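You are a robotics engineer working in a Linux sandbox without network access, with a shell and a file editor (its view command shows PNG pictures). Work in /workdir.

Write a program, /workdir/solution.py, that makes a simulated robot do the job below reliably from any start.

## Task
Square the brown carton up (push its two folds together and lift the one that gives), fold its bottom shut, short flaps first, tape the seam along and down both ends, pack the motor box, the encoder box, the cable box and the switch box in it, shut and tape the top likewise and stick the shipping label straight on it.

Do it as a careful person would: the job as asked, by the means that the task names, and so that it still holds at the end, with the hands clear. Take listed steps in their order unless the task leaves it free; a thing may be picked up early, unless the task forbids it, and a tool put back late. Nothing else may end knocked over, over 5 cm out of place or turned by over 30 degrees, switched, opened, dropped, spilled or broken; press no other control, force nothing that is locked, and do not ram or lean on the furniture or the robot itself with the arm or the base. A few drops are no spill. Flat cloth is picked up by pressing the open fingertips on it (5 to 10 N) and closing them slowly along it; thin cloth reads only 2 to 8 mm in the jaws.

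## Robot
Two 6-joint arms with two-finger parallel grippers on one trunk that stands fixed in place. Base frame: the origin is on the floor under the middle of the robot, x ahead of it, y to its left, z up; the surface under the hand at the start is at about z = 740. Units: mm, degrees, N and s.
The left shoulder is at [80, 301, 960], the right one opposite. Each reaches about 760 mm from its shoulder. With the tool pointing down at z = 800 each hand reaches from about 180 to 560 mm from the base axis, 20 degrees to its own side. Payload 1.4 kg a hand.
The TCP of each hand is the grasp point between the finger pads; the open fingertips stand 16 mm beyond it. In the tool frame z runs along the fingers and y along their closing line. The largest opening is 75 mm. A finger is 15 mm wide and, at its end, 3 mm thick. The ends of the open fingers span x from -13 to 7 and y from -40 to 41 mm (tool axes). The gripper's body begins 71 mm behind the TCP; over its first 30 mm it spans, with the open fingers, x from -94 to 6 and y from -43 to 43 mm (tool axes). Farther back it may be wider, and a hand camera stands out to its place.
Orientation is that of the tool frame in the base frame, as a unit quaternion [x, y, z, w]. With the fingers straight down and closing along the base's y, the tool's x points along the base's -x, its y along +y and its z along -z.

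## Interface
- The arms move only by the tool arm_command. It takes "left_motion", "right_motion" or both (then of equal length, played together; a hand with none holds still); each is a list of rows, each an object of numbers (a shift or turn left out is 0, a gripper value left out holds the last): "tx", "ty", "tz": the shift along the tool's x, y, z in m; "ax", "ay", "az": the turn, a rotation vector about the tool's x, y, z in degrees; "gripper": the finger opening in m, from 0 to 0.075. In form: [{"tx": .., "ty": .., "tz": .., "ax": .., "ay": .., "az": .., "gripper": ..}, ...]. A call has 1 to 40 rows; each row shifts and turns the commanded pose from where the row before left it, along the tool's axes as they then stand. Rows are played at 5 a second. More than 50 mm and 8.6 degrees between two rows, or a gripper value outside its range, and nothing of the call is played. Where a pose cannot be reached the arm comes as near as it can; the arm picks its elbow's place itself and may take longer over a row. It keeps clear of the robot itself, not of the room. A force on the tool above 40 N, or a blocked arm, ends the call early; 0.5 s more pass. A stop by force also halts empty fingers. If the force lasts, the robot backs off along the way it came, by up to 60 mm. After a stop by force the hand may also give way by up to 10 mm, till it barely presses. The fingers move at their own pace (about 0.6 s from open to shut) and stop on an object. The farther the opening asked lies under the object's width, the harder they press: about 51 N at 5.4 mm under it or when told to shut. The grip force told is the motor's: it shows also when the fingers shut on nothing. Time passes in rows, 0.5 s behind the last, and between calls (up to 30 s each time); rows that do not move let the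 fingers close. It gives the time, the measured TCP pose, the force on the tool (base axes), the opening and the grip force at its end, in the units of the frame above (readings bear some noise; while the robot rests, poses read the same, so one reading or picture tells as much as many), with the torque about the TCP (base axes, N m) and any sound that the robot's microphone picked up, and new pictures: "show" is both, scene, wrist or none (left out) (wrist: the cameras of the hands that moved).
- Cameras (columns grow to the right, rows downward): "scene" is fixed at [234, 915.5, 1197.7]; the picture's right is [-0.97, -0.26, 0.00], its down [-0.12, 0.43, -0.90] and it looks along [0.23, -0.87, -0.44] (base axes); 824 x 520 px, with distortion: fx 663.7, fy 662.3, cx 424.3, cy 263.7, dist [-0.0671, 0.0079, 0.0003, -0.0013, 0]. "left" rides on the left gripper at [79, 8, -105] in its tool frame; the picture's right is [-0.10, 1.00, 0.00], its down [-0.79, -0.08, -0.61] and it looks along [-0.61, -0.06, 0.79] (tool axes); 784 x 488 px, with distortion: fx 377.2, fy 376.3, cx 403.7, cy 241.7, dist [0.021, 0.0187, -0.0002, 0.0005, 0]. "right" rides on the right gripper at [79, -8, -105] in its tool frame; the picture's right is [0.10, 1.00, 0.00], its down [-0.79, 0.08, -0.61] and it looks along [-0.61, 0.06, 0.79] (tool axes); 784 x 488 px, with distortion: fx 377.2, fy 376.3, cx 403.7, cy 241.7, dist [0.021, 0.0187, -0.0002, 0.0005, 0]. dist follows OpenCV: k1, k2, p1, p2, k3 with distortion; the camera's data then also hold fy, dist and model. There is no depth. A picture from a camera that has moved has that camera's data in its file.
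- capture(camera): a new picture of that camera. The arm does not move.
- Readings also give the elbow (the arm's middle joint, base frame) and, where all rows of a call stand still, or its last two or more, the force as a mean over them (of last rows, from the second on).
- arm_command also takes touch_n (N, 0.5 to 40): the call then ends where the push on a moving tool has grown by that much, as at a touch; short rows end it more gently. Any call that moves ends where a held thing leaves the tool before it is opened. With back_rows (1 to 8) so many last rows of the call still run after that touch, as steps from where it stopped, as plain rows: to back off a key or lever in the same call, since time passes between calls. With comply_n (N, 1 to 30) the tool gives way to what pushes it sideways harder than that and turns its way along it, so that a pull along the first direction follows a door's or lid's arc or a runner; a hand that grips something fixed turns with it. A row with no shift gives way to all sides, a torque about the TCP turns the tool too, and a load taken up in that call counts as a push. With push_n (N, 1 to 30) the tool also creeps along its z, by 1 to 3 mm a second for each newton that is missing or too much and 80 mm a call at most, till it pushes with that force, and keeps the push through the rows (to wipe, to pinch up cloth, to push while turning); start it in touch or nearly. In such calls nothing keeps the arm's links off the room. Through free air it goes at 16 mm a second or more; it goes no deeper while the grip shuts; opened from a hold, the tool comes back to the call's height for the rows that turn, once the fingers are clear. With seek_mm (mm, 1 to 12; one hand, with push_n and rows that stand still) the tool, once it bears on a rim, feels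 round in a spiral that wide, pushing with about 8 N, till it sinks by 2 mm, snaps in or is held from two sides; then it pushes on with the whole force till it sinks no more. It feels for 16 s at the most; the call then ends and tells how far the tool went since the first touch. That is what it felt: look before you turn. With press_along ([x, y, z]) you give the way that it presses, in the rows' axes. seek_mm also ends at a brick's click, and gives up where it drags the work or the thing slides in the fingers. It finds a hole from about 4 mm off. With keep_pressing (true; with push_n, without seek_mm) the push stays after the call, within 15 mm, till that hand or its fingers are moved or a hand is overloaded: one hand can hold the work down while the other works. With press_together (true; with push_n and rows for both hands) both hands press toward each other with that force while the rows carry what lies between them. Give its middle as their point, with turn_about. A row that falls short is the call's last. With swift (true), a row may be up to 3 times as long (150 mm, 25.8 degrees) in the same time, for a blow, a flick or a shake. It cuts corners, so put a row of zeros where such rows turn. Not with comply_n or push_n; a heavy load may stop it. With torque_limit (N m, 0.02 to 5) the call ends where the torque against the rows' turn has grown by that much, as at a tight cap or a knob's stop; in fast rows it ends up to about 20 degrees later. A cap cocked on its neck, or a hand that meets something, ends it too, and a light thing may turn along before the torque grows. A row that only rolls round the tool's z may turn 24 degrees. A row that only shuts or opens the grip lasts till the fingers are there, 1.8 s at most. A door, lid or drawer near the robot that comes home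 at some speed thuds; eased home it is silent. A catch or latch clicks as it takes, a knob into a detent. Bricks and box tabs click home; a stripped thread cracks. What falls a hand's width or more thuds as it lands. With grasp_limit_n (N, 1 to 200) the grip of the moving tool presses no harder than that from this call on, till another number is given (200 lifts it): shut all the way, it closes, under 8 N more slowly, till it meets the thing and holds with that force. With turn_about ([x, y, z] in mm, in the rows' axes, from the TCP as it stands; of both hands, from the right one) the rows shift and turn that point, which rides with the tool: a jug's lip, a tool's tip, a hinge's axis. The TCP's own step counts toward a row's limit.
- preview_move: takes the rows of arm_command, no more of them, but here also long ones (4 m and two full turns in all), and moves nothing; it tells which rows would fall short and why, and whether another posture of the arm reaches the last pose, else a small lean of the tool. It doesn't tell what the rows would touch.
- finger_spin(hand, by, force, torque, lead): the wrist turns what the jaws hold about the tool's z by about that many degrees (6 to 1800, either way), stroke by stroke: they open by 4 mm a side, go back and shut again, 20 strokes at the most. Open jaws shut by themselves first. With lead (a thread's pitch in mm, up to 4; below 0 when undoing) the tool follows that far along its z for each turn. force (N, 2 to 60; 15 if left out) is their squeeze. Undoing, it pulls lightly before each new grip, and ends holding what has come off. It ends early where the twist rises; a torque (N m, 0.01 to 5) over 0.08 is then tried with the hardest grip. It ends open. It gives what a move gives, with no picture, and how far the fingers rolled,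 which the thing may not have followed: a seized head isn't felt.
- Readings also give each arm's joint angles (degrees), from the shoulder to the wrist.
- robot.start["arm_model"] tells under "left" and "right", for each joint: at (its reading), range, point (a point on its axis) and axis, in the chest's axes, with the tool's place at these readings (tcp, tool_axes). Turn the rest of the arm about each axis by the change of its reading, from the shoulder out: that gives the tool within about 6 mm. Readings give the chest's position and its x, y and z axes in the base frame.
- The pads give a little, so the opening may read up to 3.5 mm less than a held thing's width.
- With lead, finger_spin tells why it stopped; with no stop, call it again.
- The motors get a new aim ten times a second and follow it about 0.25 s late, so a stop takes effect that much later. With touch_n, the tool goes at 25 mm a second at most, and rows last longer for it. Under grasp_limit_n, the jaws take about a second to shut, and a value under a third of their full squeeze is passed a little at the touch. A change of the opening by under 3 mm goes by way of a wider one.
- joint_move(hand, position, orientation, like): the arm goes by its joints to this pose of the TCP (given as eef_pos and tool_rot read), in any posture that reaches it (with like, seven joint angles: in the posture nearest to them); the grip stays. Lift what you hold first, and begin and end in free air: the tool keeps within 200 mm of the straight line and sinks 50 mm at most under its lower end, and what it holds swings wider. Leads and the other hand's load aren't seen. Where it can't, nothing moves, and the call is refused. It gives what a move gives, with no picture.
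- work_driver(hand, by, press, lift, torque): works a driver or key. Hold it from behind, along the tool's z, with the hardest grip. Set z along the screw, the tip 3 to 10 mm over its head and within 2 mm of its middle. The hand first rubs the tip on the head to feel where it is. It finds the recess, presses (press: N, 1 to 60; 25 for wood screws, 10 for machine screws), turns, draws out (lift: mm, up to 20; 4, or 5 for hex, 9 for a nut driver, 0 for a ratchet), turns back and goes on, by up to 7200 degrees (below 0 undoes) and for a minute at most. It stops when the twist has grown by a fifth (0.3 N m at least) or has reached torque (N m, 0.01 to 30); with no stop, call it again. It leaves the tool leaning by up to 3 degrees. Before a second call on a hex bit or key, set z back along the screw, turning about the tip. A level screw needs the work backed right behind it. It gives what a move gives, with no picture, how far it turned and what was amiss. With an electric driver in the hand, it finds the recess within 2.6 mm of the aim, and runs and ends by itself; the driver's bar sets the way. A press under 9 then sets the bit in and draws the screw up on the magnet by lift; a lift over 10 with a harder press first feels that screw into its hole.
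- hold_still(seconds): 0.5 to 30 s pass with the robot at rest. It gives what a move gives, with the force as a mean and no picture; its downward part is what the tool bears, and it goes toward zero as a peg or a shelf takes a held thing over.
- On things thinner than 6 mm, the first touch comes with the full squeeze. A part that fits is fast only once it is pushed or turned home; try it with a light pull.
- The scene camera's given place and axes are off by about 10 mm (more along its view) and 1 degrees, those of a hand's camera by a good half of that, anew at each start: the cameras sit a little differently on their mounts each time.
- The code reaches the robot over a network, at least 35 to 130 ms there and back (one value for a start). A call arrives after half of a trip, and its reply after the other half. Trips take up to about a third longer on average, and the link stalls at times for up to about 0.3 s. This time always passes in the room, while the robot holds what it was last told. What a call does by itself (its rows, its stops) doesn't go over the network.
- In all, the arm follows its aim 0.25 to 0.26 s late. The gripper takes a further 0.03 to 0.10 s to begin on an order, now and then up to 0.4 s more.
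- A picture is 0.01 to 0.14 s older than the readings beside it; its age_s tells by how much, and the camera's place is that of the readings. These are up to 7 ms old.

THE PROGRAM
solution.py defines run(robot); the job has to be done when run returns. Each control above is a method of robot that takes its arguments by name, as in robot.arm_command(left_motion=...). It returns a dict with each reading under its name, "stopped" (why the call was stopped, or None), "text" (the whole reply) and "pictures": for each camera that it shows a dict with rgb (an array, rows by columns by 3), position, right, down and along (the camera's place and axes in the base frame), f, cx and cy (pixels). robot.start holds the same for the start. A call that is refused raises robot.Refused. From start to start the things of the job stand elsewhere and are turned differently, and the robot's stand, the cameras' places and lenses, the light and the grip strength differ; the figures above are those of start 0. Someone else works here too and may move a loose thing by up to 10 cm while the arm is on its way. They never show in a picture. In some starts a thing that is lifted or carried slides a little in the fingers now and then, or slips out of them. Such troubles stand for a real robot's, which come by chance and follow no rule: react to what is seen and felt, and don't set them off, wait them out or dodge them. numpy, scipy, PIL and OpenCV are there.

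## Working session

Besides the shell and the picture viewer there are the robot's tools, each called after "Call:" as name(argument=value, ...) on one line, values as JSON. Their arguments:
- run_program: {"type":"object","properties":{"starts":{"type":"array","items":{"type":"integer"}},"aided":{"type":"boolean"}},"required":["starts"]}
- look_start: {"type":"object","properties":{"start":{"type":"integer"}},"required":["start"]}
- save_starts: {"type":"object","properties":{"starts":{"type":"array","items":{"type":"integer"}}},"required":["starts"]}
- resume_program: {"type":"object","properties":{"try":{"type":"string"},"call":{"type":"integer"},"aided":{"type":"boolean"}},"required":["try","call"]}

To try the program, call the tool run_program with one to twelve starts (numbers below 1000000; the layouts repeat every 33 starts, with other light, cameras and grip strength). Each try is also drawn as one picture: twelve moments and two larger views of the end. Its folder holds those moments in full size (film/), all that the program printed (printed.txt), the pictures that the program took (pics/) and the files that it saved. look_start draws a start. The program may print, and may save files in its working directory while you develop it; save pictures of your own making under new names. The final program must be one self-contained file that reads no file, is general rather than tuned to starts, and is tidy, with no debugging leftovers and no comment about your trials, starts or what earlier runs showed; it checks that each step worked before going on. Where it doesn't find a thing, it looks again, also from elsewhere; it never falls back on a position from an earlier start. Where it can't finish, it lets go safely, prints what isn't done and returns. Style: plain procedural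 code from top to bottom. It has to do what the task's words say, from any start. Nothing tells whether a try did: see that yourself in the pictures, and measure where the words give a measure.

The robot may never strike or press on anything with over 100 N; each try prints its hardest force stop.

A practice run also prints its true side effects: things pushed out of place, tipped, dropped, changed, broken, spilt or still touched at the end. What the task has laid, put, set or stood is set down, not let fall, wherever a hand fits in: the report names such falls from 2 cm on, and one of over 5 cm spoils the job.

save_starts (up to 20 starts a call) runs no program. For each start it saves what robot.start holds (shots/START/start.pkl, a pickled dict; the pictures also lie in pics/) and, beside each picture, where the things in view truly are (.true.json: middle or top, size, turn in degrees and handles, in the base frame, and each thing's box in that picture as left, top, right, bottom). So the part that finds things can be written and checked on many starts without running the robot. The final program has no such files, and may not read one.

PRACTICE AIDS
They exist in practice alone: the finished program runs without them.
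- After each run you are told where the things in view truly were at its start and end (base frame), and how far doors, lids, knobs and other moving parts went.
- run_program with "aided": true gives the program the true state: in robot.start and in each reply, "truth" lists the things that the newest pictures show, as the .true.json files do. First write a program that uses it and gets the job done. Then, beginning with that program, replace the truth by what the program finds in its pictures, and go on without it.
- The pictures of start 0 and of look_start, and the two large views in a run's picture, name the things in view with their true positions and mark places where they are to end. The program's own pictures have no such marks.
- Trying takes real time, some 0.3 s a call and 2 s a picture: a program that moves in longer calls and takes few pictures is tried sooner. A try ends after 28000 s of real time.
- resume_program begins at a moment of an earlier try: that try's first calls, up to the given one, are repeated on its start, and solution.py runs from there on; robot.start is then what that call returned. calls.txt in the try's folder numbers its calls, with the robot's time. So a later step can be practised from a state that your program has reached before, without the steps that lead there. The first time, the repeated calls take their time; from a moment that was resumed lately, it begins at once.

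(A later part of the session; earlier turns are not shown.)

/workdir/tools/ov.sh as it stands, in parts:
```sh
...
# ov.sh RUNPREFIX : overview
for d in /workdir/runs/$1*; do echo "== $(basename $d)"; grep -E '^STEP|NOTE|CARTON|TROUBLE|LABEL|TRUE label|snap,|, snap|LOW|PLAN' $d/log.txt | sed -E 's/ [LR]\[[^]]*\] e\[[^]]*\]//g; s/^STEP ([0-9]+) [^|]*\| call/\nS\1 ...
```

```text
truly, at the start (base frame, mm): brown carton middle [392.0, 64.0, 742.0], turned -90.0 degrees; motor box middle [233.0, 270.0, 760.0], turned 118.0 degrees; brown carton inside top [347.0, 64.0, 828.0], turned -90.0 degrees; encoder box middle [346.0, 307.0, 757.0], turned -133.0 degrees; cable box middle [630.0, 293.0, 754.0], turned -133.0 degrees; switch box middle [477.0, 247.0, 755.0], turned -26.0 degrees; shipping label middle [593.0, -336.0, 815.0], turned -89.0 degrees; brown carton back bottom flap middle [297.0, -105.0, 752.0], turned to 0.0 degrees (shut 90.0, open 0.0); brown carton back wall middle [391.0, -106.0, 752.0], turned to 178.0 degrees (shut 90.0, open 0.0); brown carton right bottom flap middle [301.0, -141.0, 745.0], turned to -0.0 degrees (shut 90.0, open 0.0); brown carton right wall middle [390.0, -141.0, 745.0], turned to 2.0 degrees (shut 90.0, open 0.0); brown carton back top flap middle [485.0, -107.0, 752.0], turned to 0.0 degrees (shut 90.0, open 0.0); brown carton front bottom flap middle [298.0, 64.0, 742.0], turned to 0.0 degrees (shut 90.0, open 0.0); brown carton right top flap middle [480.0, -142.0, 745.0], turned to -0.0 degrees (shut 90.0, open 0.0); brown carton left bottom flap middle [302.0, 100.0, 749.0], turned to 0.0 degrees (shut 90.0, open 0.0); brown carton left wall middle [392.0, 99.0, 749.0], turned to 2.0 degrees (shut 90.0, open 0.0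)
truly, at the end (base frame, mm): brown carton middle [491.0, 22.0, 792.0], turned -92.0 degrees; shipping label middle [362.0, 23.0, 845.0], turned -2.0 degrees; red tape gun middle [357.0, -390.0, 769.0], turned 12.0 degrees; tennis ball middle [300.0, 465.0, 777.0], turned -67.0 degrees; brown carton left top flap middle [408.0, 100.0, 839.0], turned to 90.9 degrees (shut 90.0, open 0.0); white dish middle [300.0, 465.0, 751.0], turned -67.0 degrees; brown carton left wall middle [408.0, 143.0, 792.0], turned to 87.8 degrees (shut 90.0, open 0.0); brown carton right wall middle [401.0, -101.0, 792.0], turned to 87.8 degrees (shut 90.0, open 0.0); brown carton right top flap middle [401.0, -57.0, 839.0], turned to 89.9 degrees (shut 90.0, open 0.0); brown carton back top flap middle [361.0, 19.0, 843.0], turned to 90.1 degrees (shut 90.0, open 0.0); brown carton front top flap middle [448.0, 23.0, 843.0], turned to 90.1 degrees (shut 90.0, open 0.0); brown carton back wall middle [318.0, 20.0, 792.0], turned to 92.2 degrees (shut 90.0, open 0.0); brown carton right bottom flap middle [401.0, -57.0, 745.0], turned to 89.7 degrees (shut 90.0, open 0.0); label feeder middle [619.0, -336.0, 777.0], turned -89.0 degrees; brown carton back bottom flap middle [361.0, 19.0, 742.0], turned to 90.0 degrees (shut 90.0, open 0.0)
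truly, parts that move: brown carton back bottom flap turns from 90 (shut) to 0 (open) degrees: 0 at the start, -1.5 to 90.4 on the way, 90 at the end; brown carton back wall turns from 90 (shut) to 0 (open) degrees: 178 at the start, 45 to 178 on the way, 92.2 at the end; brown carton right bottom flap turns from 90 (shut) to 0 (open) degrees: -0 at the start, -0 to 155.4 on the way, 89.7 at the end; brown carton right wall turns from 90 (shut) to 0 (open) degrees: 2 at the start, 2 to 135 on the way, 87.8 at the end; brown carton back top flap turns from 90 (shut) to 0 (open) degrees: 0 at the start, -1 to 90.4 on the way, 90.1 at the end; brown carton front bottom flap turns from 90 (shut) to 0 (open) degrees: 0 at the start, -1.5 to 90.4 on the way, 90 at the end; brown carton right top flap turns from 90 (shut) to 0 (open) degrees: -0 at the start, -0 to 105.6 on the way, 89.9 at the end; brown carton left bottom flap turns from 90 (shut) to 0 (open) degrees: 0 at the start, 0 to 156 on the way, 89.7 at the end
The carton is packed, taped and labelled.

start 79: the program ran to its end; ended at 965 s after 506 calls; force stops 0; side effects: none; picture: runs/112_start79/film.png
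truly, at the start (base frame, mm): brown carton middle [480.0, 5.0, 742.0], turned -90.0 degrees; motor box middle [383.0, 212.0, 760.0], turned -75.0 degrees; brown carton inside top [435.0, 5.0, 828.0], turned -90.0 degrees; encoder box middle [717.0, 323.0, 757.0], turned 171.0 degrees; cable box middle [593.0, 239.0, 754.0], turned 8.0 degrees; switch box middle [693.0, 21.0, 755.0], turned 166.0 degrees; shipping label middle [675.0, -435.0, 815.0], turned -90.0 degrees; brown carton back bottom flap middle [386.0, -165.0, 752.0], turned to 0.0 degrees (shut 90.0, open 0.0); brown carton front bottom flap middle [386.0, 5.0, 742.0], turned to 0.0 degrees (shut 90.0, open 0.0); brown carton left bottom flap middle [390.0, 40.0, 749.0], turned to 0.0 degrees (shut 90.0, open 0.0); brown carton right bottom flap middle [390.0, -200.0, 745.0], turned to -0.0 degrees (shut 90.0, open 0.0); brown carton back wall middle [480.0, -165.0, 752.0], turned to 178.0 degrees (shut 90.0, open 0.0); brown carton left wall middle [480.0, 40.0, 749.0], turned to 2.0 degrees (shut 90.0, open 0.0); brown carton right wall middle [480.0, -200.0, 745.0], turned to 2.0 degrees (shut 90.0, open 0.0); tennis ball middle [410.0, 400.0, 777.0], turned -90.0 degrees; white dish middle [410.0, 400.0, 751.0], turned -90.0 degrees
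truly, at the end (base frame, mm): brown carton middle [509.0, 20.0, 792.0], turned -93.0 degrees; shipping label middle [383.0, 23.0, 845.0], turned -3.0 degrees; tennis ball middle [410.0, 400.0, 777.0], turned -90.0 degrees; white dish middle [410.0, 400.0, 751.0], turned -90.0 degrees; brown carton left top flap middle [427.0, 100.0, 838.0], turned to 91.3 degrees (shut 90.0, open 0.0); brown carton left wall middle [428.0, 143.0, 792.0], turned to 87.8 degrees (shut 90.0, open 0.0); red tape gun middle [444.0, -455.0, 769.0], turned 10.0 degrees; brown carton right wall middle [416.0, -100.0, 792.0], turned to 87.8 degrees (shut 90.0, open 0.0); brown carton right top flap middle [416.0, -57.0, 839.0], turned to 89.9 degrees (shut 90.0, open 0.0); brown carton back top flap middle [378.0, 20.0, 843.0], turned to 90.1 degrees (shut 90.0, open 0.0); brown carton back wall middle [335.0, 23.0, 792.0], turned to 92.2 degrees (shut 90.0, open 0.0); brown carton left bottom flap middle [427.0, 100.0, 745.0], turned to 89.7 degrees (shut 90.0, open 0.0); brown carton front top flap middle [465.0, 22.0, 843.0], turned to 90.1 degrees (shut 90.0, open 0.0); brown carton back bottom flap middle [378.0, 20.0, 742.0], turned to 90.0 degrees (shut 90.0, open 0.0)
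truly, parts that move: brown carton back bottom flap turns from 90 (shut) to 0 (open) degrees: 0 at the start, 0 to 90.4 on the way, 90 at the end; brown carton front bottom flap turns from 90 (shut) to 0 (open) degrees: 0 at the start, 0 to 90.4 on the way, 90 at the end; brown carton left bottom flap turns from 90 (shut) to 0 (open) degrees: 0 at the start, 0 to 154.7 on the way, 89.7 at the end; brown carton right bottom flap turns from 90 (shut) to 0 (open) degrees: -0 at the start, -0 to 157.9 on the way, 89.7 at the end; brown carton back wall turns from 90 (shut) to 0 (open) degrees: 178 at the start, 45 to 178 on the way, 92.2 at the end; brown carton left wall turns from 90 (shut) to 0 (open) degrees: 2 at the start, 2 to 135 on the way, 87.8 at the end; brown carton right wall turns from 90 (shut) to 0 (open) degrees: 2 at the start, 2 to 135 on the way, 87.8 at the end; brown carton right top flap turns from 90 (shut) to 0 (open) degrees: -0 at the start, -0 to 105.6 on the way, 89.9 at the end
The carton is packed, taped and labelled.

start 82: the program ran to its end; ended at 958 s after 528 calls; force stops 0; side effects: none; picture: runs/112_start82/film.png
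truly, at the start (base frame, mm): brown carton middle [426.0, 119.0, 742.0], turned -84.0 degrees; motor box middle [394.0, 357.0, 760.0], turned 22.0 degrees; brown carton inside top [381.0, 114.0, 828.0], turned -84.0 degrees; encoder box middle [650.0, 477.0, 757.0], turned 119.0 degrees; cable box middle [638.0, 320.0, 754.0], turned -173.0 degrees; switch box middle [751.0, 454.0, 755.0], turned -69.0 degrees; shipping label middle [661.0, -305.0, 815.0], turned -95.0 degrees; brown carton back bottom flap middle [349.0, -60.0, 752.0], turned to 0.0 degrees (shut 90.0, open 0.0); brown carton right bottom flap middle [357.0, -94.0, 745.0], turned to -0.0 degrees (shut 90.0, open 0.0); brown carton left bottom flap middle [333.0, 145.0, 749.0], turned to 0.0 degrees (shut 90.0, open 0.0); brown carton back wall middle [443.0, -50.0, 752.0], turned to 178.0 degrees (shut 90.0, open 0.0); brown carton front bottom flap middle [332.0, 109.0, 742.0], turned to 0.0 degrees (shut 90.0, open 0.0); brown carton left wall middle [422.0, 154.0, 749.0], turned to 2.0 degrees (shut 90.0, open 0.0); brown carton back top flap middle [536.0, -41.0, 752.0], turned to 0.0 degrees (shut 90.0, open 0.0); tennis ball middle [437.0, 510.0, 777.0], turned -83.0 degrees; brown carton left top flap middle [512.0, 163.0, 749.0], turned to 0.0 degrees (shut 90.0, open 0.0)
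truly, at the end (base frame, mm): brown carton middle [491.0, 24.0, 792.0], turned -92.0 degrees; shipping label middle [361.0, 24.0, 845.0], turned -2.0 degrees; brown carton left top flap middle [408.0, 102.0, 838.0], turned to 91.3 degrees (shut 90.0, open 0.0); red tape gun middle [440.0, -309.0, 769.0], turned 10.0 degrees; brown carton left wall middle [408.0, 146.0, 792.0], turned to 87.9 degrees (shut 90.0, open 0.0); tennis ball middle [437.0, 510.0, 777.0], turned -83.0 degrees; brown carton right wall middle [400.0, -98.0, 792.0], turned to 87.9 degrees (shut 90.0, open 0.0); brown carton right top flap middle [400.0, -55.0, 839.0], turned to 89.9 degrees (shut 90.0, open 0.0); brown carton back top flap middle [361.0, 22.0, 843.0], turned to 90.1 degrees (shut 90.0, open 0.0); white dish middle [437.0, 510.0, 751.0], turned -83.0 degrees; brown carton back wall middle [317.0, 24.0, 792.0], turned to 92.1 degrees (shut 90.0, open 0.0); brown carton front top flap middle [448.0, 25.0, 843.0], turned to 90.1 degrees (shut 90.0, open 0.0); brown carton back bottom flap middle [361.0, 22.0, 742.0], turned to 90.0 degrees (shut 90.0, open 0.0)
truly, parts that move: brown carton back bottom flap turns from 90 (shut) to 0 (open) degrees: 0 at the start, 0 to 90.4 on the way, 90 at the end; brown carton right bottom flap turns from 90 (shut) to 0 (open) degrees: -0 at the start, -0 to 156.2 on the way, 89.7 at the end; brown carton left bottom flap turns from 90 (shut) to 0 (open) degrees: 0 at the start, 0 to 155.8 on the way, 89.7 at the end; brown carton back wall turns from 90 (shut) to 0 (open) degrees: 178 at the start, 45 to 178 on the way, 92.1 at the end; brown carton front bottom flap turns from 90 (shut) to 0 (open) degrees: 0 at the start, 0 to 90.4 on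 the way, 90 at the end; brown carton left wall turns from 90 (shut) to 0 (open) degrees: 2 at the start, 2 to 135 on the way, 87.9 at the end; brown carton back top flap turns from 90 (shut) to 0 (open) degrees: 0 at the start, -1.5 to 90.5 on the way, 90.1 at the end; brown carton left top flap turns from 90 (shut) to 0 (open) degrees: 0 at the start, 0 to 153.5 on the way, 91.3 at the end
The carton is packed, taped and labelled.

start 84: the program ran to its end; ended at 906 s after 491 calls; force stops 0; side effects: none; picture: runs/112_start84/film.png
truly, at the start (base frame, mm): brown carton middle [361.0, -2.0, 742.0], turned -60.0 degrees; motor box middle [443.0, 234.0, 760.0], turned -151.0 degrees; brown carton inside top [323.0, -24.0, 828.0], turned -60.0 degrees; encoder box middle [590.0, 137.0, 757.0], turned 171.0 degrees; cable box middle [601.0, 227.0, 754.0], turned -19.0 degrees; switch box middle [641.0, 449.0, 755.0], turned -29.0 degrees; shipping label middle [660.0, -328.0, 815.0], turned -120.0 degrees; brown carton back bottom flap middle [364.0, -196.0, 752.0], turned to 0.0 degrees (shut 90.0, open 0.0); brown carton front bottom flap middle [280.0, -49.0, 742.0], turned to 0.0 degrees (shut 90.0, open 0.0); brown carton left bottom flap middle [266.0, -16.0, 749.0], turned to 0.0 degrees (shut 90.0, open 0.0); brown carton back wall middle [446.0, -150.0, 752.0], turned to 178.0 degrees (shut 90.0, open 0.0); brown carton right bottom flap middle [385.0, -225.0, 745.0], turned to -0.0 degrees (shut 90.0, open 0.0); brown carton left wall middle [344.0, 28.0, 749.0], turned to 2.0 degrees (shut 90.0, open 0.0); brown carton right wall middle [463.0, -181.0, 745.0], turned to 2.0 degrees (shut 90.0, open 0.0); tennis ball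 middle [461.0, 443.0, 777.0], turned -79.0 degrees; brown carton back top flap middle [527.0, -104.0, 752.0], turned to 0.0 degrees (shut 90.0, open 0.0)
truly, at the end (base frame, mm): brown carton middle [493.0, 22.0, 792.0], turned -93.0 degrees; shipping label middle [359.0, 19.0, 845.0], turned -3.0 degrees; red tape gun middle [410.0, -373.0, 769.0], turned 14.0 degrees; brown carton left top flap middle [411.0, 101.0, 839.0], turned to 90.8 degrees (shut 90.0, open 0.0); brown carton left wall middle [412.0, 145.0, 792.0], turned to 87.8 degrees (shut 90.0, open 0.0); tennis ball middle [461.0, 443.0, 777.0], turned -79.0 degrees; brown carton right wall middle [400.0, -99.0, 792.0], turned to 87.8 degrees (shut 90.0, open 0.0); brown carton right top flap middle [401.0, -56.0, 839.0], turned to 89.9 degrees (shut 90.0, open 0.0); white dish middle [461.0, 443.0, 751.0], turned -79.0 degrees; brown carton back top flap middle [362.0, 22.0, 843.0], turned to 90.1 degrees (shut 90.0, open 0.0); brown carton left bottom flap middle [411.0, 101.0, 745.0], turned to 89.7 degrees (shut 90.0, open 0.0); brown carton back wall middle [319.0, 24.0, 792.0], turned to 92.2 degrees (shut 90.0, open 0.0); brown carton front top flap middle [450.0, 24.0, 843.0], turned to 90.1 degrees (shut 90.0, open 0.0); brown carton back bottom flap middle [362.0, 22.0, 742.0], turned to 90.0 degrees (shut 90.0, open 0.0)
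truly, parts that move: brown carton back bottom flap turns from 90 (shut) to 0 (open) degrees: 0 at the start, 0 to 90.4 on the way, 90 at the end; brown carton front bottom flap turns from 90 (shut) to 0 (open) degrees: 0 at the start, 0 to 90.4 on the way, 90 at the end; brown carton left bottom flap turns from 90 (shut) to 0 (open) degrees: 0 at the start, 0 to 155.3 on the way, 89.7 at the end; brown carton back wall turns from 90 (shut) to 0 (open) degrees: 178 at the start, 45 to 178 on the way, 92.2 at the end; brown carton right bottom flap turns from 90 (shut) to 0 (open) degrees: -0 at the start, -0 to 158.4 on the way, 89.7 at the end; brown carton left wall turns from 90 (shut) to 0 (open) degrees: 2 at the start, 2 to 135 on the way, 87.8 at the end; brown carton right wall turns from 90 (shut) to 0 (open) degrees: 2 at the start, 2 to 135 on the way, 87.8 at the end; brown carton back top flap turns from 90 (shut) to 0 (open) degrees: 0 at the start, -1.8 to 90.5 on the way, 90.1 at the end
The carton is packed, taped and labelled.

start 87: the program ran to its end; ended at 890 s after 486 calls; force stops 0; side effects: none; picture: runs/112_start87/film.png
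truly, at the start (base frame, mm): brown carton middle [467.0, 118.0, 742.0], turned -90.0 degrees; motor box middle [305.0, 279.0, 760.0], turned -170.0 degrees; brown carton inside top [422.0, 118.0, 828.0], turned -90.0 degrees; encoder box middle [437.0, 309.0, 757.0], turned -113.0 degrees; cable box middle [525.0, 335.0, 754.0], turned -89.0 degrees; switch box middle [614.0, 353.0, 755.0], turned -18.0 degrees; shipping label middle [629.0, -349.0, 815.0], turned -78.0 degrees; brown carton back bottom flap middle [374.0, -52.0, 752.0], turned to 0.0 degrees (shut 90.0, open 0.0); brown carton right bottom flap middle [378.0, -87.0, 745.0], turned to -0.0 degrees (shut 90.0, open 0.0); tennis ball middle [375.0, 482.0, 777.0], turned -88.0 degrees; brown carton front bottom flap middle [373.0, 118.0, 742.0], turned to 0.0 degrees (shut 90.0, open 0.0); white dish middle [375.0, 482.0, 751.0], turned -88.0 degrees; brown carton back wall middle [468.0, -52.0, 752.0], turned to 178.0 degrees (shut 90.0, open 0.0); brown carton left bottom flap middle [377.0, 153.0, 749.0], turned to 0.0 degrees (shut 90.0, open 0.0); brown carton right wall middle [468.0, -87.0, 745.0], turned to 2.0 degrees (shut 90.0, open 0.0); brown carton left wall middle [467.0, 153.0, 749.0], turned to 2.0 degrees (shut 90.0, open 0.0)
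truly, at the end (base frame, mm): brown carton middle [511.0, 21.0, 792.0], turned -93.0 degrees; shipping label middle [381.0, 17.0, 845.0], turned -3.0 degrees; red tape gun middle [398.0, -318.0, 769.0], turned 8.0 degrees; tennis ball middle [375.0, 482.0, 777.0], turned -88.0 degrees; brown carton left top flap middle [429.0, 100.0, 839.0], turned to 90.5 degrees (shut 90.0, open 0.0); brown carton left wall middle [429.0, 143.0, 792.0], turned to 87.8 degrees (shut 90.0, open 0.0); white dish middle [375.0, 482.0, 751.0], turned -88.0 degrees; brown carton right wall middle [418.0, -100.0, 792.0], turned to 87.8 degrees (shut 90.0, open 0.0); brown carton right top flap middle [419.0, -57.0, 839.0], turned to 89.9 degrees (shut 90.0, open 0.0); brown carton back top flap middle [380.0, 20.0, 843.0], turned to 90.1 degrees (shut 90.0, open 0.0); brown carton back wall middle [337.0, 22.0, 792.0], turned to 92.2 degrees (shut 90.0, open 0.0); brown carton left bottom flap middle [429.0, 100.0, 745.0], turned to 89.7 degrees (shut 90.0, open 0.0); brown carton front top flap middle [468.0, 23.0, 843.0], turned to 90.1 degrees (shut 90.0, open 0.0); brown carton back bottom flap middle [380.0, 20.0, 742.0], turned to 90.0 degrees (shut 90.0, open 0.0)
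truly, parts that move: brown carton back bottom flap turns from 90 (shut) to 0 (open) degrees: 0 at the start, 0 to 90.4 on the way, 90 at the end; brown carton right bottom flap turns from 90 (shut) to 0 (open) degrees: -0 at the start, -0 to 156.1 on the way, 89.7 at the end; brown carton front bottom flap turns from 90 (shut) to 0 (open) degrees: 0 at the start, 0 to 90.4 on the way, 90 at the end; brown carton back wall turns from 90 (shut) to 0 (open) degrees: 178 at the start, 45 to 178 on the way, 92.2 at the end; brown carton left bottom flap turns from 90 (shut) to 0 (open) degrees: 0 at the start, 0 to 153.4 on the way, 89.7 at the end; brown carton right wall turns from 90 (shut) to 0 (open) degrees: 2 at the start, 2 to 135 on the way, 87.8 at the end; brown carton left wall turns from 90 (shut) to 0 (open) degrees: 2 at the start, 2 to 135 on the way, 87.8 at the end; brown carton left top flap turns from 90 (shut) to 0 (open) degrees: 0 at the start, 0 to 152.3 on the way, 90.5 at the end
The carton is packed, taped and labelled.

start 88: the program ran to its end; ended at 1028 s after 566 calls; force stops 0; side effects: none; picture: runs/112_start88/film.png
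truly, at the start (base frame, mm): brown carton middle [471.0, 25.0, 742.0], turned -65.0 degrees; motor box middle [447.0, 255.0, 760.0], turned 84.0 degrees; brown carton inside top [430.0, 7.0, 828.0], turned -65.0 degrees; encoder box middle [636.0, 341.0, 757.0], turned -117.0 degrees; cable box middle [677.0, 221.0, 754.0], turned 157.0 degrees; switch box middle [574.0, 216.0, 755.0], turned -78.0 degrees; shipping label middle [738.0, -398.0, 815.0], turned -62.0 degrees; brown carton front bottom flap middle [386.0, -14.0, 742.0], turned to 0.0 degrees (shut 90.0, open 0.0); brown carton left bottom flap middle [375.0, 20.0, 749.0], turned to 0.0 degrees (shut 90.0, open 0.0); brown carton back bottom flap middle [456.0, -168.0, 752.0], turned to 0.0 degrees (shut 90.0, open 0.0); brown carton right bottom flap middle [474.0, -199.0, 745.0], turned to -0.0 degrees (shut 90.0, open 0.0); brown carton left wall middle [456.0, 57.0, 749.0], turned to 2.0 degrees (shut 90.0, open 0.0); brown carton back wall middle [542.0, -129.0, 752.0], turned to 178.0 degrees (shut 90.0, open 0.0); tennis ball middle [484.0, 468.0, 777.0], turned -88.0 degrees; brown carton left top flap middle [538.0, 95.0, 749.0], turned to 0.0 degrees (shut 90.0, open 0.0); brown carton right wall middle [556.0, -161.0, 745.0], turned to 2.0 degrees (shut 90.0, open 0.0)
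truly, at the end (base frame, mm): brown carton middle [512.0, 22.0, 792.0], turned -92.0 degrees; shipping label middle [386.0, 26.0, 845.0], turned -2.0 degrees; brown carton left top flap middle [430.0, 101.0, 837.0], turned to 92.7 degrees (shut 90.0, open 0.0); brown carton left wall middle [430.0, 144.0, 792.0], turned to 87.7 degrees (shut 90.0, open 0.0); tennis ball middle [484.0, 468.0, 777.0], turned -88.0 degrees; brown carton right wall middle [421.0, -99.0, 792.0], turned to 87.7 degrees (shut 90.0, open 0.0); red tape gun middle [497.0, -401.0, 769.0], turned 11.0 degrees; brown carton right top flap middle [421.0, -56.0, 839.0], turned to 89.9 degrees (shut 90.0, open 0.0); brown carton back top flap middle [382.0, 21.0, 843.0], turned to 90.1 degrees (shut 90.0, open 0.0); white dish middle [484.0, 468.0, 751.0], turned -88.0 degrees; brown carton back wall middle [338.0, 22.0, 792.0], turned to 92.3 degrees (shut 90.0, open 0.0); brown carton left bottom flap middle [430.0, 101.0, 745.0], turned to 89.7 degrees (shut 90.0, open 0.0); brown carton front top flap middle [469.0, 24.0, 843.0], turned to 90.1 degrees (shut 90.0, open 0.0); blue shorts middle [126.0, 593.0, 766.0], its own corners (two of the hem, then the upper outer ends) [[176.0, 578.0, 741.0], [94.0, 548.0, 741.0], [83.0, 605.0, 761.0], [91.0, 624.0, 741.0]], the middle of its top edge [44.0, 573.0, 759.0], 28% lying open; brown carton back bottom flap middle [382.0, 21.0, 742.0], turned to 90.0 degrees (shut 90.0, open 0.0)
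truly, parts that move: brown carton front bottom flap turns from 90 (shut) to 0 (open) degrees: 0 at the start, 0 to 90.4 on the way, 90.2 at the end; brown carton left bottom flap turns from 90 (shut) to 0 (open) degrees: 0 at the start, 0 to 155.6 on the way, 89.7 at the end; brown carton back bottom flap turns from 90 (shut) to 0 (open) degrees: 0 at the start, 0 to 90.4 on the way, 90 at the end; brown carton right bottom flap turns from 90 (shut) to 0 (open) degrees: -0 at the start, -0 to 157 on the way, 89.7 at the end; brown carton left wall turns from 90 (shut) to 0 (open) degrees: 2 at the start, 2 to 135 on the way, 87.7 at the end; brown carton back wall turns from 90 (shut) to 0 (open) degrees: 178 at the start, 45 to 178 on the way, 92.3 at the end; brown carton left top flap turns from 90 (shut) to 0 (open) degrees: 0 at the start, 0 to 155.7 on the way, 92.7 at the end; brown carton right wall turns from 90 (shut) to 0 (open) degrees: 2 at the start, 2 to 135 on the way, 87.7 at the end
Trouble: a move was stopped: stopped in row 2 (left hand): the held thing left the tool; the commanded pose is now the measured one.
Trouble: a move was stopped: stopped in row 15 (left hand): the held thing left the tool; the commanded pose is now the measured one.
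The carton is packed, taped and labelled.

start 90: the program ran to its end; ended at 1201 s after 893 calls; force stops 0; side effects: none; picture: runs/112_start90/film.png
truly, at the start (base frame, mm): brown carton middle [414.0, 161.0, 742.0], turned -119.0 degrees; motor box middle [212.0, 380.0, 760.0], turned -150.0 degrees; brown carton inside top [375.0, 183.0, 828.0], turned -119.0 degrees; encoder box middle [316.0, 383.0, 757.0], turned -84.0 degrees; cable box middle [473.0, 391.0, 754.0], turned -53.0 degrees; switch box middle [585.0, 413.0, 755.0], turned 72.0 degrees; shipping label middle [627.0, -343.0, 815.0], turned -68.0 degrees; brown carton back bottom flap middle [249.0, 59.0, 752.0], turned to 0.0 degrees (shut 90.0, open 0.0); brown carton back wall middle [331.0, 13.0, 752.0], turned to 178.0 degrees (shut 90.0, open 0.0); brown carton left bottom flap middle [352.0, 236.0, 749.0], turned to 0.0 degrees (shut 90.0, open 0.0); brown carton back top flap middle [413.0, -33.0, 752.0], turned to 0.0 degrees (shut 90.0, open 0.0); tennis ball middle [237.0, 509.0, 777.0], turned -81.0 degrees; brown carton front bottom flap middle [332.0, 207.0, 742.0], turned to 0.0 degrees (shut 90.0, open 0.0); white dish middle [237.0, 509.0, 751.0], turned -81.0 degrees; brown carton left wall middle [431.0, 192.0, 749.0], turned to 2.0 degrees (shut 90.0, open 0.0); brown carton front top flap middle [496.0, 115.0, 742.0], turned to 0.0 degrees (shut 90.0, open 0.0)
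truly, at the end (base frame, mm): brown carton middle [476.0, 21.0, 792.0], turned -91.0 degrees; motor box middle [212.0, 380.0, 760.0], turned -150.0 degrees; encoder box middle [523.0, 518.0, 757.0], turned -30.0 degrees; cable box middle [405.0, 447.0, 754.0], turned -1.0 degrees; switch box middle [585.0, 413.0, 755.0], turned 72.0 degrees; shipping label middle [627.0, -343.0, 815.0], turned -68.0 degrees; brown carton left top flap middle [391.0, 141.0, 882.0], turned to 0.0 degrees (shut 90.0, open 0.0); brown carton right top flap middle [389.0, -102.0, 882.0], turned to 0.9 degrees (shut 90.0, open 0.0); red tape gun middle [401.0, -405.0, 769.0], turned 52.0 degrees; tennis ball middle [237.0, 509.0, 777.0], turned -81.0 degrees; brown carton left wall middle [391.0, 141.0, 792.0], turned to 87.9 degrees (shut 90.0, open 0.0); brown carton back top flap middle [303.0, 17.0, 886.0], turned to 0.4 degrees (shut 90.0, open 0.0); white dish middle [237.0, 509.0, 751.0], turned -81.0 degrees; brown carton right wall middle [388.0, -103.0, 792.0], turned to 87.9 degrees (shut 90.0, open 0.0); brown carton left bottom flap middle [392.0, 98.0, 746.0], turned to 90.0 degrees (shut 90.0, open 0.0); brown carton front top flap middle [476.0, 21.0, 886.0], turned to 0.1 degrees (shut 90.0, open 0.0)
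truly, parts that move: brown carton back bottom flap turns from 90 (shut) to 0 (open) degrees: 0 at the start, 0 to 90.4 on the way, 90.2 at the end; brown carton back wall turns from 90 (shut) to 0 (open) degrees: 178 at the start, 45 to 178 on the way, 92.1 at the end; brown carton left bottom flap turns from 90 (shut) to 0 (open) degrees: 0 at the start, 0 to 154 on the way, 90 at the end; brown carton back top flap turns from 90 (shut) to 0 (open) degrees: 0 at the start, -0.5 to 1 on the way, 0.4 at the end; brown carton front bottom flap turns from 90 (shut) to 0 (open) degrees: 0 at the start, 0 to 90.4 on the way, 90.2 at the end; brown carton left wall turns from 90 (shut) to 0 (open) degrees: 2 at the start, 2 to 135 on the way, 87.9 at the end; brown carton front top flap turns from 90 (shut) to 0 (open) degrees: 0 at the start, 0 to 2.7 on the way, 0.1 at the end; brown carton left top flap turns from 90 (shut) to 0 (open) degrees: 0 at the start, 0 to 0 on the way, 0 at the end
Trouble: the motor box cannot be taken up.
Trouble: the motor box cannot be taken up.
Trouble: the motor box cannot be taken up.
Trouble: the motor box cannot be taken up.
Trouble: the motor box cannot be taken up.
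Trouble: the motor box cannot be taken up.
Not done: packing the motor box; packing the encoder box; packing the cable box; packing the switch box; folding the short top flaps; shutting and taping the top; putting the tape gun back; sliding the carton back; taking the label; laying it on the carton; pressing it down; clearing the hands.

start 93: the program ran to its end; ended at 999 s after 520 calls; force stops 1, the hardest at 40 N; side effects: none; picture: runs/112_start93/film.png
truly, at the start (base frame, mm): brown carton middle [345.0, 28.0, 742.0], turned -86.0 degrees; motor box middle [329.0, 257.0, 760.0], turned -110.0 degrees; brown carton inside top [300.0, 25.0, 828.0], turned -86.0 degrees; encoder box middle [633.0, 169.0, 757.0], turned 126.0 degrees; cable box middle [520.0, 209.0, 754.0], turned -126.0 degrees; switch box middle [624.0, -67.0, 755.0], turned 21.0 degrees; shipping label middle [638.0, -391.0, 815.0], turned -111.0 degrees; tennis ball middle [327.0, 464.0, 777.0], turned -92.0 degrees; white dish middle [327.0, 464.0, 751.0], turned -92.0 degrees; brown carton back bottom flap middle [263.0, -148.0, 752.0], turned to 0.0 degrees (shut 90.0, open 0.0); brown carton back wall middle [357.0, -142.0, 752.0], turned to 178.0 degrees (shut 90.0, open 0.0); brown carton right bottom flap middle [270.0, -183.0, 745.0], turned to -0.0 degrees (shut 90.0, open 0.0); brown carton right wall middle [360.0, -177.0, 745.0], turned to 2.0 degrees (shut 90.0, open 0.0); brown carton back top flap middle [451.0, -135.0, 752.0], turned to 0.0 degrees (shut 90.0, open 0.0); brown carton right top flap middle [449.0, -170.0, 745.0], turned to -0.0 degrees (shut 90.0, open 0.0); brown carton front bottom flap middle [251.0, 21.0, 742.0],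 turned to 0.0 degrees (shut 90.0, open 0.0)
truly, at the end (base frame, mm): brown carton middle [492.0, 22.0, 792.0], turned -92.0 degrees; shipping label middle [362.0, 25.0, 845.0], turned -7.0 degrees; tennis ball middle [327.0, 464.0, 777.0], turned -92.0 degrees; red tape gun middle [401.0, -393.0, 769.0], turned 5.0 degrees; white dish middle [327.0, 464.0, 751.0], turned -92.0 degrees; brown carton left top flap middle [409.0, 101.0, 838.0], turned to 91.1 degrees (shut 90.0, open 0.0); brown carton left wall middle [409.0, 144.0, 792.0], turned to 87.7 degrees (shut 90.0, open 0.0); brown carton right wall middle [400.0, -99.0, 792.0], turned to 87.7 degrees (shut 90.0, open 0.0); brown carton right top flap middle [400.0, -56.0, 839.0], turned to 89.9 degrees (shut 90.0, open 0.0); brown carton back top flap middle [361.0, 21.0, 843.0], turned to 90.1 degrees (shut 90.0, open 0.0); brown carton left bottom flap middle [409.0, 101.0, 745.0], turned to 89.7 degrees (shut 90.0, open 0.0); brown carton back wall middle [318.0, 22.0, 792.0], turned to 92.3 degrees (shut 90.0, open 0.0); brown carton front top flap middle [448.0, 24.0, 843.0], turned to 90.1 degrees (shut 90.0, open 0.0); brown carton back bottom flap middle [361.0, 21.0, 742.0], turned to 90.0 degrees (shut 90.0, open 0.0)
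truly, parts that move: brown carton back bottom flap turns from 90 (shut) to 0 (open) degrees: 0 at the start, 0 to 90.4 on the way, 90 at the end; brown carton back wall turns from 90 (shut) to 0 (open) degrees: 178 at the start, 45 to 178 on the way, 92.3 at the end; brown carton right bottom flap turns from 90 (shut) to 0 (open) degrees: -0 at the start, -0 to 158.2 on the way, 89.7 at the end; brown carton right wall turns from 90 (shut) to 0 (open) degrees: 2 at the start, 2 to 135 on the way, 87.7 at the end; brown carton back top flap turns from 90 (shut) to 0 (open) degrees: 0 at the start, -1.7 to 90.6 on the way, 90.1 at the end; brown carton right top flap turns from 90 (shut) to 0 (open) degrees: -0 at the start, -0.6 to 105.6 on the way, 89.9 at the end; brown carton front bottom flap turns from 90 (shut) to 0 (open) degrees: 0 at the start, 0 to 90.4 on the way, 90 at the end; brown carton left wall turns from 90 (shut) to 0 (open) degrees: 2 at the start, 2 to 135 on the way, 87.7 at the end
Trouble: a move was stopped: stopped in row 12 (left hand): the force on the tool passed its limit at 40 N (the readings are from after the stop); the commanded pose is now the measured one.
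The carton is packed, taped and labelled.

start 47: the program ran to its end; ended at 913 s after 476 calls; force stops 0; side effects: none; picture: runs/112_start47/film.png
truly, at the start (base frame, mm): brown carton middle [462.0, 21.0, 742.0], turned -102.0 degrees; motor box middle [308.0, 253.0, 760.0], turned 48.0 degrees; brown carton inside top [419.0, 30.0, 828.0], turned -102.0 degrees; encoder box middle [468.0, 280.0, 757.0], turned -88.0 degrees; cable box middle [578.0, 389.0, 754.0], turned 76.0 degrees; switch box middle [552.0, 245.0, 755.0], turned 76.0 degrees; shipping label middle [700.0, -355.0, 815.0], turned -90.0 degrees; brown carton back bottom flap middle [335.0, -126.0, 752.0], turned to 0.0 degrees (shut 90.0, open 0.0); brown carton right bottom flap middle [332.0, -162.0, 745.0], turned to -0.0 degrees (shut 90.0, open 0.0); brown carton left bottom flap middle [381.0, 73.0, 749.0], turned to 0.0 degrees (shut 90.0, open 0.0); brown carton front bottom flap middle [370.0, 40.0, 742.0], turned to 0.0 degrees (shut 90.0, open 0.0); brown carton back wall middle [427.0, -146.0, 752.0], turned to 178.0 degrees (shut 90.0, open 0.0); brown carton left wall middle [469.0, 55.0, 749.0], turned to 2.0 degrees (shut 90.0, open 0.0); tennis ball middle [347.0, 439.0, 777.0], turned -95.0 degrees; white dish middle [347.0, 439.0, 751.0], turned -95.0 degrees; brown carton left top flap middle [557.0, 36.0, 749.0], turned to 0.0 degrees (shut 90.0, open 0.0)
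truly, at the end (base frame, mm): brown carton middle [489.0, 21.0, 792.0], turned -92.0 degrees; shipping label middle [361.0, 19.0, 845.0], turned -2.0 degrees; tennis ball middle [347.0, 439.0, 777.0], turned -95.0 degrees; white dish middle [347.0, 439.0, 751.0], turned -95.0 degrees; brown carton left top flap middle [407.0, 100.0, 838.0], turned to 91.5 degrees (shut 90.0, open 0.0); red tape gun middle [451.0, -373.0, 769.0], turned 26.0 degrees; brown carton left wall middle [407.0, 143.0, 792.0], turned to 87.8 degrees (shut 90.0, open 0.0); brown carton right wall middle [398.0, -100.0, 792.0], turned to 87.8 degrees (shut 90.0, open 0.0); brown carton right top flap middle [398.0, -57.0, 839.0], turned to 89.9 degrees (shut 90.0, open 0.0); brown carton back top flap middle [359.0, 20.0, 843.0], turned to 90.1 degrees (shut 90.0, open 0.0); brown carton back wall middle [316.0, 22.0, 792.0], turned to 92.2 degrees (shut 90.0, open 0.0); brown carton front top flap middle [446.0, 23.0, 843.0], turned to 90.1 degrees (shut 90.0, open 0.0); brown carton back bottom flap middle [359.0, 20.0, 742.0], turned to 90.0 degrees (shut 90.0, open 0.0)
truly, parts that move: brown carton back bottom flap turns from 90 (shut) to 0 (open) degrees: 0 at the start, 0 to 90.4 on the way, 90 at the end; brown carton right bottom flap turns from 90 (shut) to 0 (open) degrees: -0 at the start, -0 to 155.7 on the way, 89.7 at the end; brown carton left bottom flap turns from 90 (shut) to 0 (open) degrees: 0 at the start, 0 to 156.9 on the way, 89.7 at the end; brown carton front bottom flap turns from 90 (shut) to 0 (open) degrees: 0 at the start, 0 to 90.4 on the way, 90 at the end; brown carton back wall turns from 90 (shut) to 0 (open) degrees: 178 at the start, 45 to 178 on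 the way, 92.2 at the end; brown carton left wall turns from 90 (shut) to 0 (open) degrees: 2 at the start, 2 to 135 on the way, 87.8 at the end; brown carton left top flap turns from 90 (shut) to 0 (open) degrees: 0 at the start, 0 to 153.7 on the way, 91.5 at the end; brown carton back top flap turns from 90 (shut) to 0 (open) degrees: 0 at the start, -1.5 to 90.5 on the way, 90.1 at the end
The carton is packed, taped and labelled.
```

```bash
cd /workdir; python3 tools/tapestat.py runs/112_start* 2>&1 | sed 's/np.float64//g' | cut -c1-220 | head -40; grep -h "GUN" runs/112_start47/log.txt; grep -n "TROUBLE" runs/112_start{88,93}/log.txt | cut -c1-330; awk '/^STEP 8/{f=1} f' runs/112_start90/log.txt | grep -v "snap\|FIT" | head -50 | cut -c1-200
```

```text
   GUN [ 372.8 -427.6] 26.4 true ([376.0, -429.0, 769.0], 26.0, 0)
   GUN [ 445.2 -481.1] 53.6 true ([446.0, -483.0, 769.0], 53.0, 0)
   GUN [ 443.7 -481.9] 53.6 true ([446.0, -483.0, 769.0], 53.0, 0)
   GUN [ 442.8 -480.9] 53.3 true ([445.0, -482.0, 769.0], 53.0, 0)
   GUN [ 440.1 -483.1] 52.8 true ([442.0, -484.0, 769.0], 53.0, 0)
   GUN [ 371.8 -427.9] 26.3 true ([375.0, -429.0, 769.0], 26.0, 0)
runs/112_start88/log.txt:119:   TROUBLE Failed('a move was stopped: stopped in row 2 (left hand): the held thing left the tool; the commanded pose is now the measured one') ['make_room:1996', 'move_a_box:1783', 'shift_box:1768', 'set_box_down:1706', 'swing:421', 'play:2251']
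runs/112_start88/log.txt:571:   TROUBLE Failed('a move was stopped: stopped in row 15 (left hand): the held thing left the tool; the commanded pose is now the measured one') ['pack:2105', 'lower_into_carton:1822', 'swing:421', 'play:2251', 'play:264']
runs/112_start93/log.txt:745:   TROUBLE Failed('a move was stopped: stopped in row 12 (left hand): the force on the tool passed its limit at 40 N (the readings are from after the stop); the commanded pose is now the measured one') ['press_label:1928', 'move:279', 'play:2251', 'play:264']
STEP 8 packing the motor box | call 244 t=431.7 rt=882 cpu=36
#247 t=434.7 pack R[ 289.5 -331.2 1041.7] e[-0.5 -1.2  1.7] F[ 0.4  0.4 -0.2] w74.7 
#248 t=439.9 look_from L[247.3 352.6 931.5] e[ 0.3 -2.9  1.7] F[0.6 0.2 1.4] w75.0 
#249 t=440.6 settle L[247.3 353.9 931.2] e[ 0.3 -1.5  1.3] F[-0.3 -0.6  1.4] w75.0 R[ 289.5 -331.  1041.8] e[-0.5 -1.   1.8] F[-0.2  1.1 -1.2] w74.7 
   BOX encoder box [315.4 385. ] 97 true ([316.0, 383.0, 757.0], -84.0, 0)
#251 t=444.5 come_over L[315.8 385.1 813.9] e[0.5 0.1 0.9] F[0.4 0.3 1.5] w75.0 
   NOTE hover 0.92
#253 t=445.9 pick_box L[317.4 385.2 764.4] e[2.  0.2 1.4] F[-0.3 -0.9  1.3] w75.0 
#254 t=446.9 pick_box L[317.4 384.9 764.7] e[ 2.1 -0.1  1.7] F[-0.1  0.9  0. ] w48.4 
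#255 t=448.0 pick_box L[313.5 384.3 808.5] e[-1.8 -0.7 -4.5] F[ 0.8  0.9 -1.9] w48.4 
#256 t=451.4 set_box_down L[529.  506.8 811.1] e[29.   6.8 -1.9] F[-8.1 -2.8 -1.2] w48.4 
#257 t=452.5 set_box_down L[497.6 498.7 759.7] e[-2.4 -1.3 -1.3] F[-2.5 -1.   0.4] w48.4 
#258 t=453.5 let_go_of_box L[499.3 499.  759.4] e[-0.7 -1.  -1.6] F[ 1.8  0.5 -0.4] w61.4 
   BOX encoder box [500. 500.] -30 true ([491.0, 493.0, 757.0], -31.0, 0)
#259 t=454.6 set_box_down L[534.7 509.3 809.2] e[34.7  9.3 -3.8] F[-6.3 -2.8 -0.9] w61.4 
#260 t=457.5 look_from L[178.3 355.6 942.7] e[-1.8  0.2  4.6] F[1.9 0.8 1.6] w75.0 
#261 t=458.2 settle L[182.4 357.4 942.2] e[2.4 2.1 4. ] F[1.  0.9 2.4] w75.0 R[ 289.7 -331.4 1042.3] e[-0.3 -1.4  2.3] F[-0.2  0.5 -1. ] w74.7 
   BOX motor box [163.9 359. ] 29 true ([212.0, 380.0, 760.0], -150.0, 0)
#263 t=461.5 look_from L[402.1 369.5 930.4] e[ 1.3 -1.5  0.5] F[-3.6 -0.9 -1.5] w75.0 
#264 t=462.2 settle L[400.4 370.8 929.3] e[-0.4 -0.1 -0.6] F[ 1.  -0.5 -0.1] w75.0 R[ 289.8 -331.2 1042.3] e[-0.2 -1.2  2.3] F[-0.2  1.1 -0.4] w74.7 
   BOX cable box [469.9 392.7] -53 true ([473.0, 391.0, 754.0], -53.0, 0)
#266 t=465.3 come_over L[469.1 394.4 814.4] e[-0.9  1.7  1.4] F[-5.5 -1.2  0.2] w75.0 
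   NOTE hover 0.89
#268 t=466.7 pick_box L[472.1 394.8 765.2] e[2.2 2.1 2.2] F[-1.4 -0.8  0.6] w75.0 
#269 t=468.2 pick_box L[471.4 394.3 764.4] e[1.4 1.6 1.4] F[0.  0.7 1.5] w49.9 
#270 t=469.3 pick_box L[467.2 393.1 809.2] e[-2.7  0.4 -3.8] F[ 0.3  0.6 -1.5] w49.9 
#271 t=470.7 set_box_down L[499.4 351.2 813.7] e[-0.6  1.2  0.7] F[-6.9  0.  -1. ] w49.9 
#272 t=471.8 set_box_down L[500.3 350.4 763.8] e[0.3 0.4 2.8] F[-1.5  1.5  1.6] w49.9 
#273 t=472.8 let_go_of_box L[499.5 350.4 762.1] e[-0.5  0.4  1.1] F[-0.3 -1.   0.3] w62.9 
   BOX cable box [500. 350.] -30 true ([502.0, 348.0, 754.0], -30.0, 0)
#274 t=473.9 set_box_down L[499.3 351.2 807.2] e[-0.7  1.2 -5.8] F[ 3.3  0.2 -0.7] w62.9 
#275 t=476.8 look_from L[430.8 332.2 928.3] e[ 2.  -0.9 -1.6] F[-3.3 -0.3 -1.2] w75.0 
#276 t=477.6 settle L[429.  332.1 928.1] e[ 0.3 -1.  -1.8] F[2.7 0.2 1.4] w75.0 R[ 289.6 -331.1 1042.7] e[-0.4 -1.1  2.7] F[0.5 0.3 0.4] w74.7 
   BOX cable box [499.3 350.3] -30 true ([502.0, 348.0, 754.0], -30.0, 0)
#278 t=479.5 come_over L[498.5 353.2 813.5] e[-0.8  2.9  0.5] F[-6.7 -0.8  0.2] w75.0 
   NOTE hover 0.92
#280 t=481.0 pick_box L[501.3 350.6 767.5] e[1.9 0.3 4.5] F[0.6 1.1 0.7] w75.0 
#281 t=481.9 pick_box L[501.6 348.8 767.1] e[ 2.2 -1.5  4.1] F[4.5 0.4 1.4] w49.9 
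#282 t=483.1 pick_box L[496.7 349.1 807.6] e[-2.6 -1.2 -5.4] F[ 0.6  0.1 -1.6] w49.9 
#283 t=484.1 set_box_down L[449.  423.9 810.3] e[-1.  -1.1 -2.7] F[ 0.1 -0.7 -1. ] w49.9 
#284 t=485.2 set_box_down L[451.9 425.6 767.1] e[1.9 0.6 6.1] F[-1.   0.   3.1] w49.9 
#285 t=486.1 let_go_of_box L[450.1 424.4 763.9] e[ 0.1 -0.6  2.9] F[-0.6  0.9  1. ] w62.9 
   BOX cable box [450. 425.] -30 true ([453.0, 423.0, 754.0], -29.0, 0)
#286 t=487.3 set_box_down L[446.9 425.1 809.9] e[-3.1  0.1 -3.1] F[-0.5 -0.7 -2.5] w62.9 
#287 t=490.3 look_from L[384.2 393.6 928.4] e[ 0.8 -0.9 -1.4] F[3.6 1.1 1.5] w75.0 
#288 t=491.0 settle L[384.  394.1 928.4] e[ 0.6 -0.3 -1.4] F[ 0.3 -0.1  0.9] w75.0 R[ 289.6 -331.1 1042.7] e[-0.4 -1.1  2.7] F[-0.3  0.  -0.4] w74.7 
   BOX cable box [450.8 424.6] 151 true ([453.0, 423.0, 754.0], -29.0, 0)
#290 t=493.4 come_over L[449.1 425.3 815.9] e[-1.7  0.7  2.9] F[-2.  -0.9 -0.2] w75.0 
   NOTE hover 0.92
#292 t=494.9 pick_box L[452.1 423.6 767. ] e[ 1.3 -1.   4. ] F[0.7 0.2 1.3] w75.0 
```

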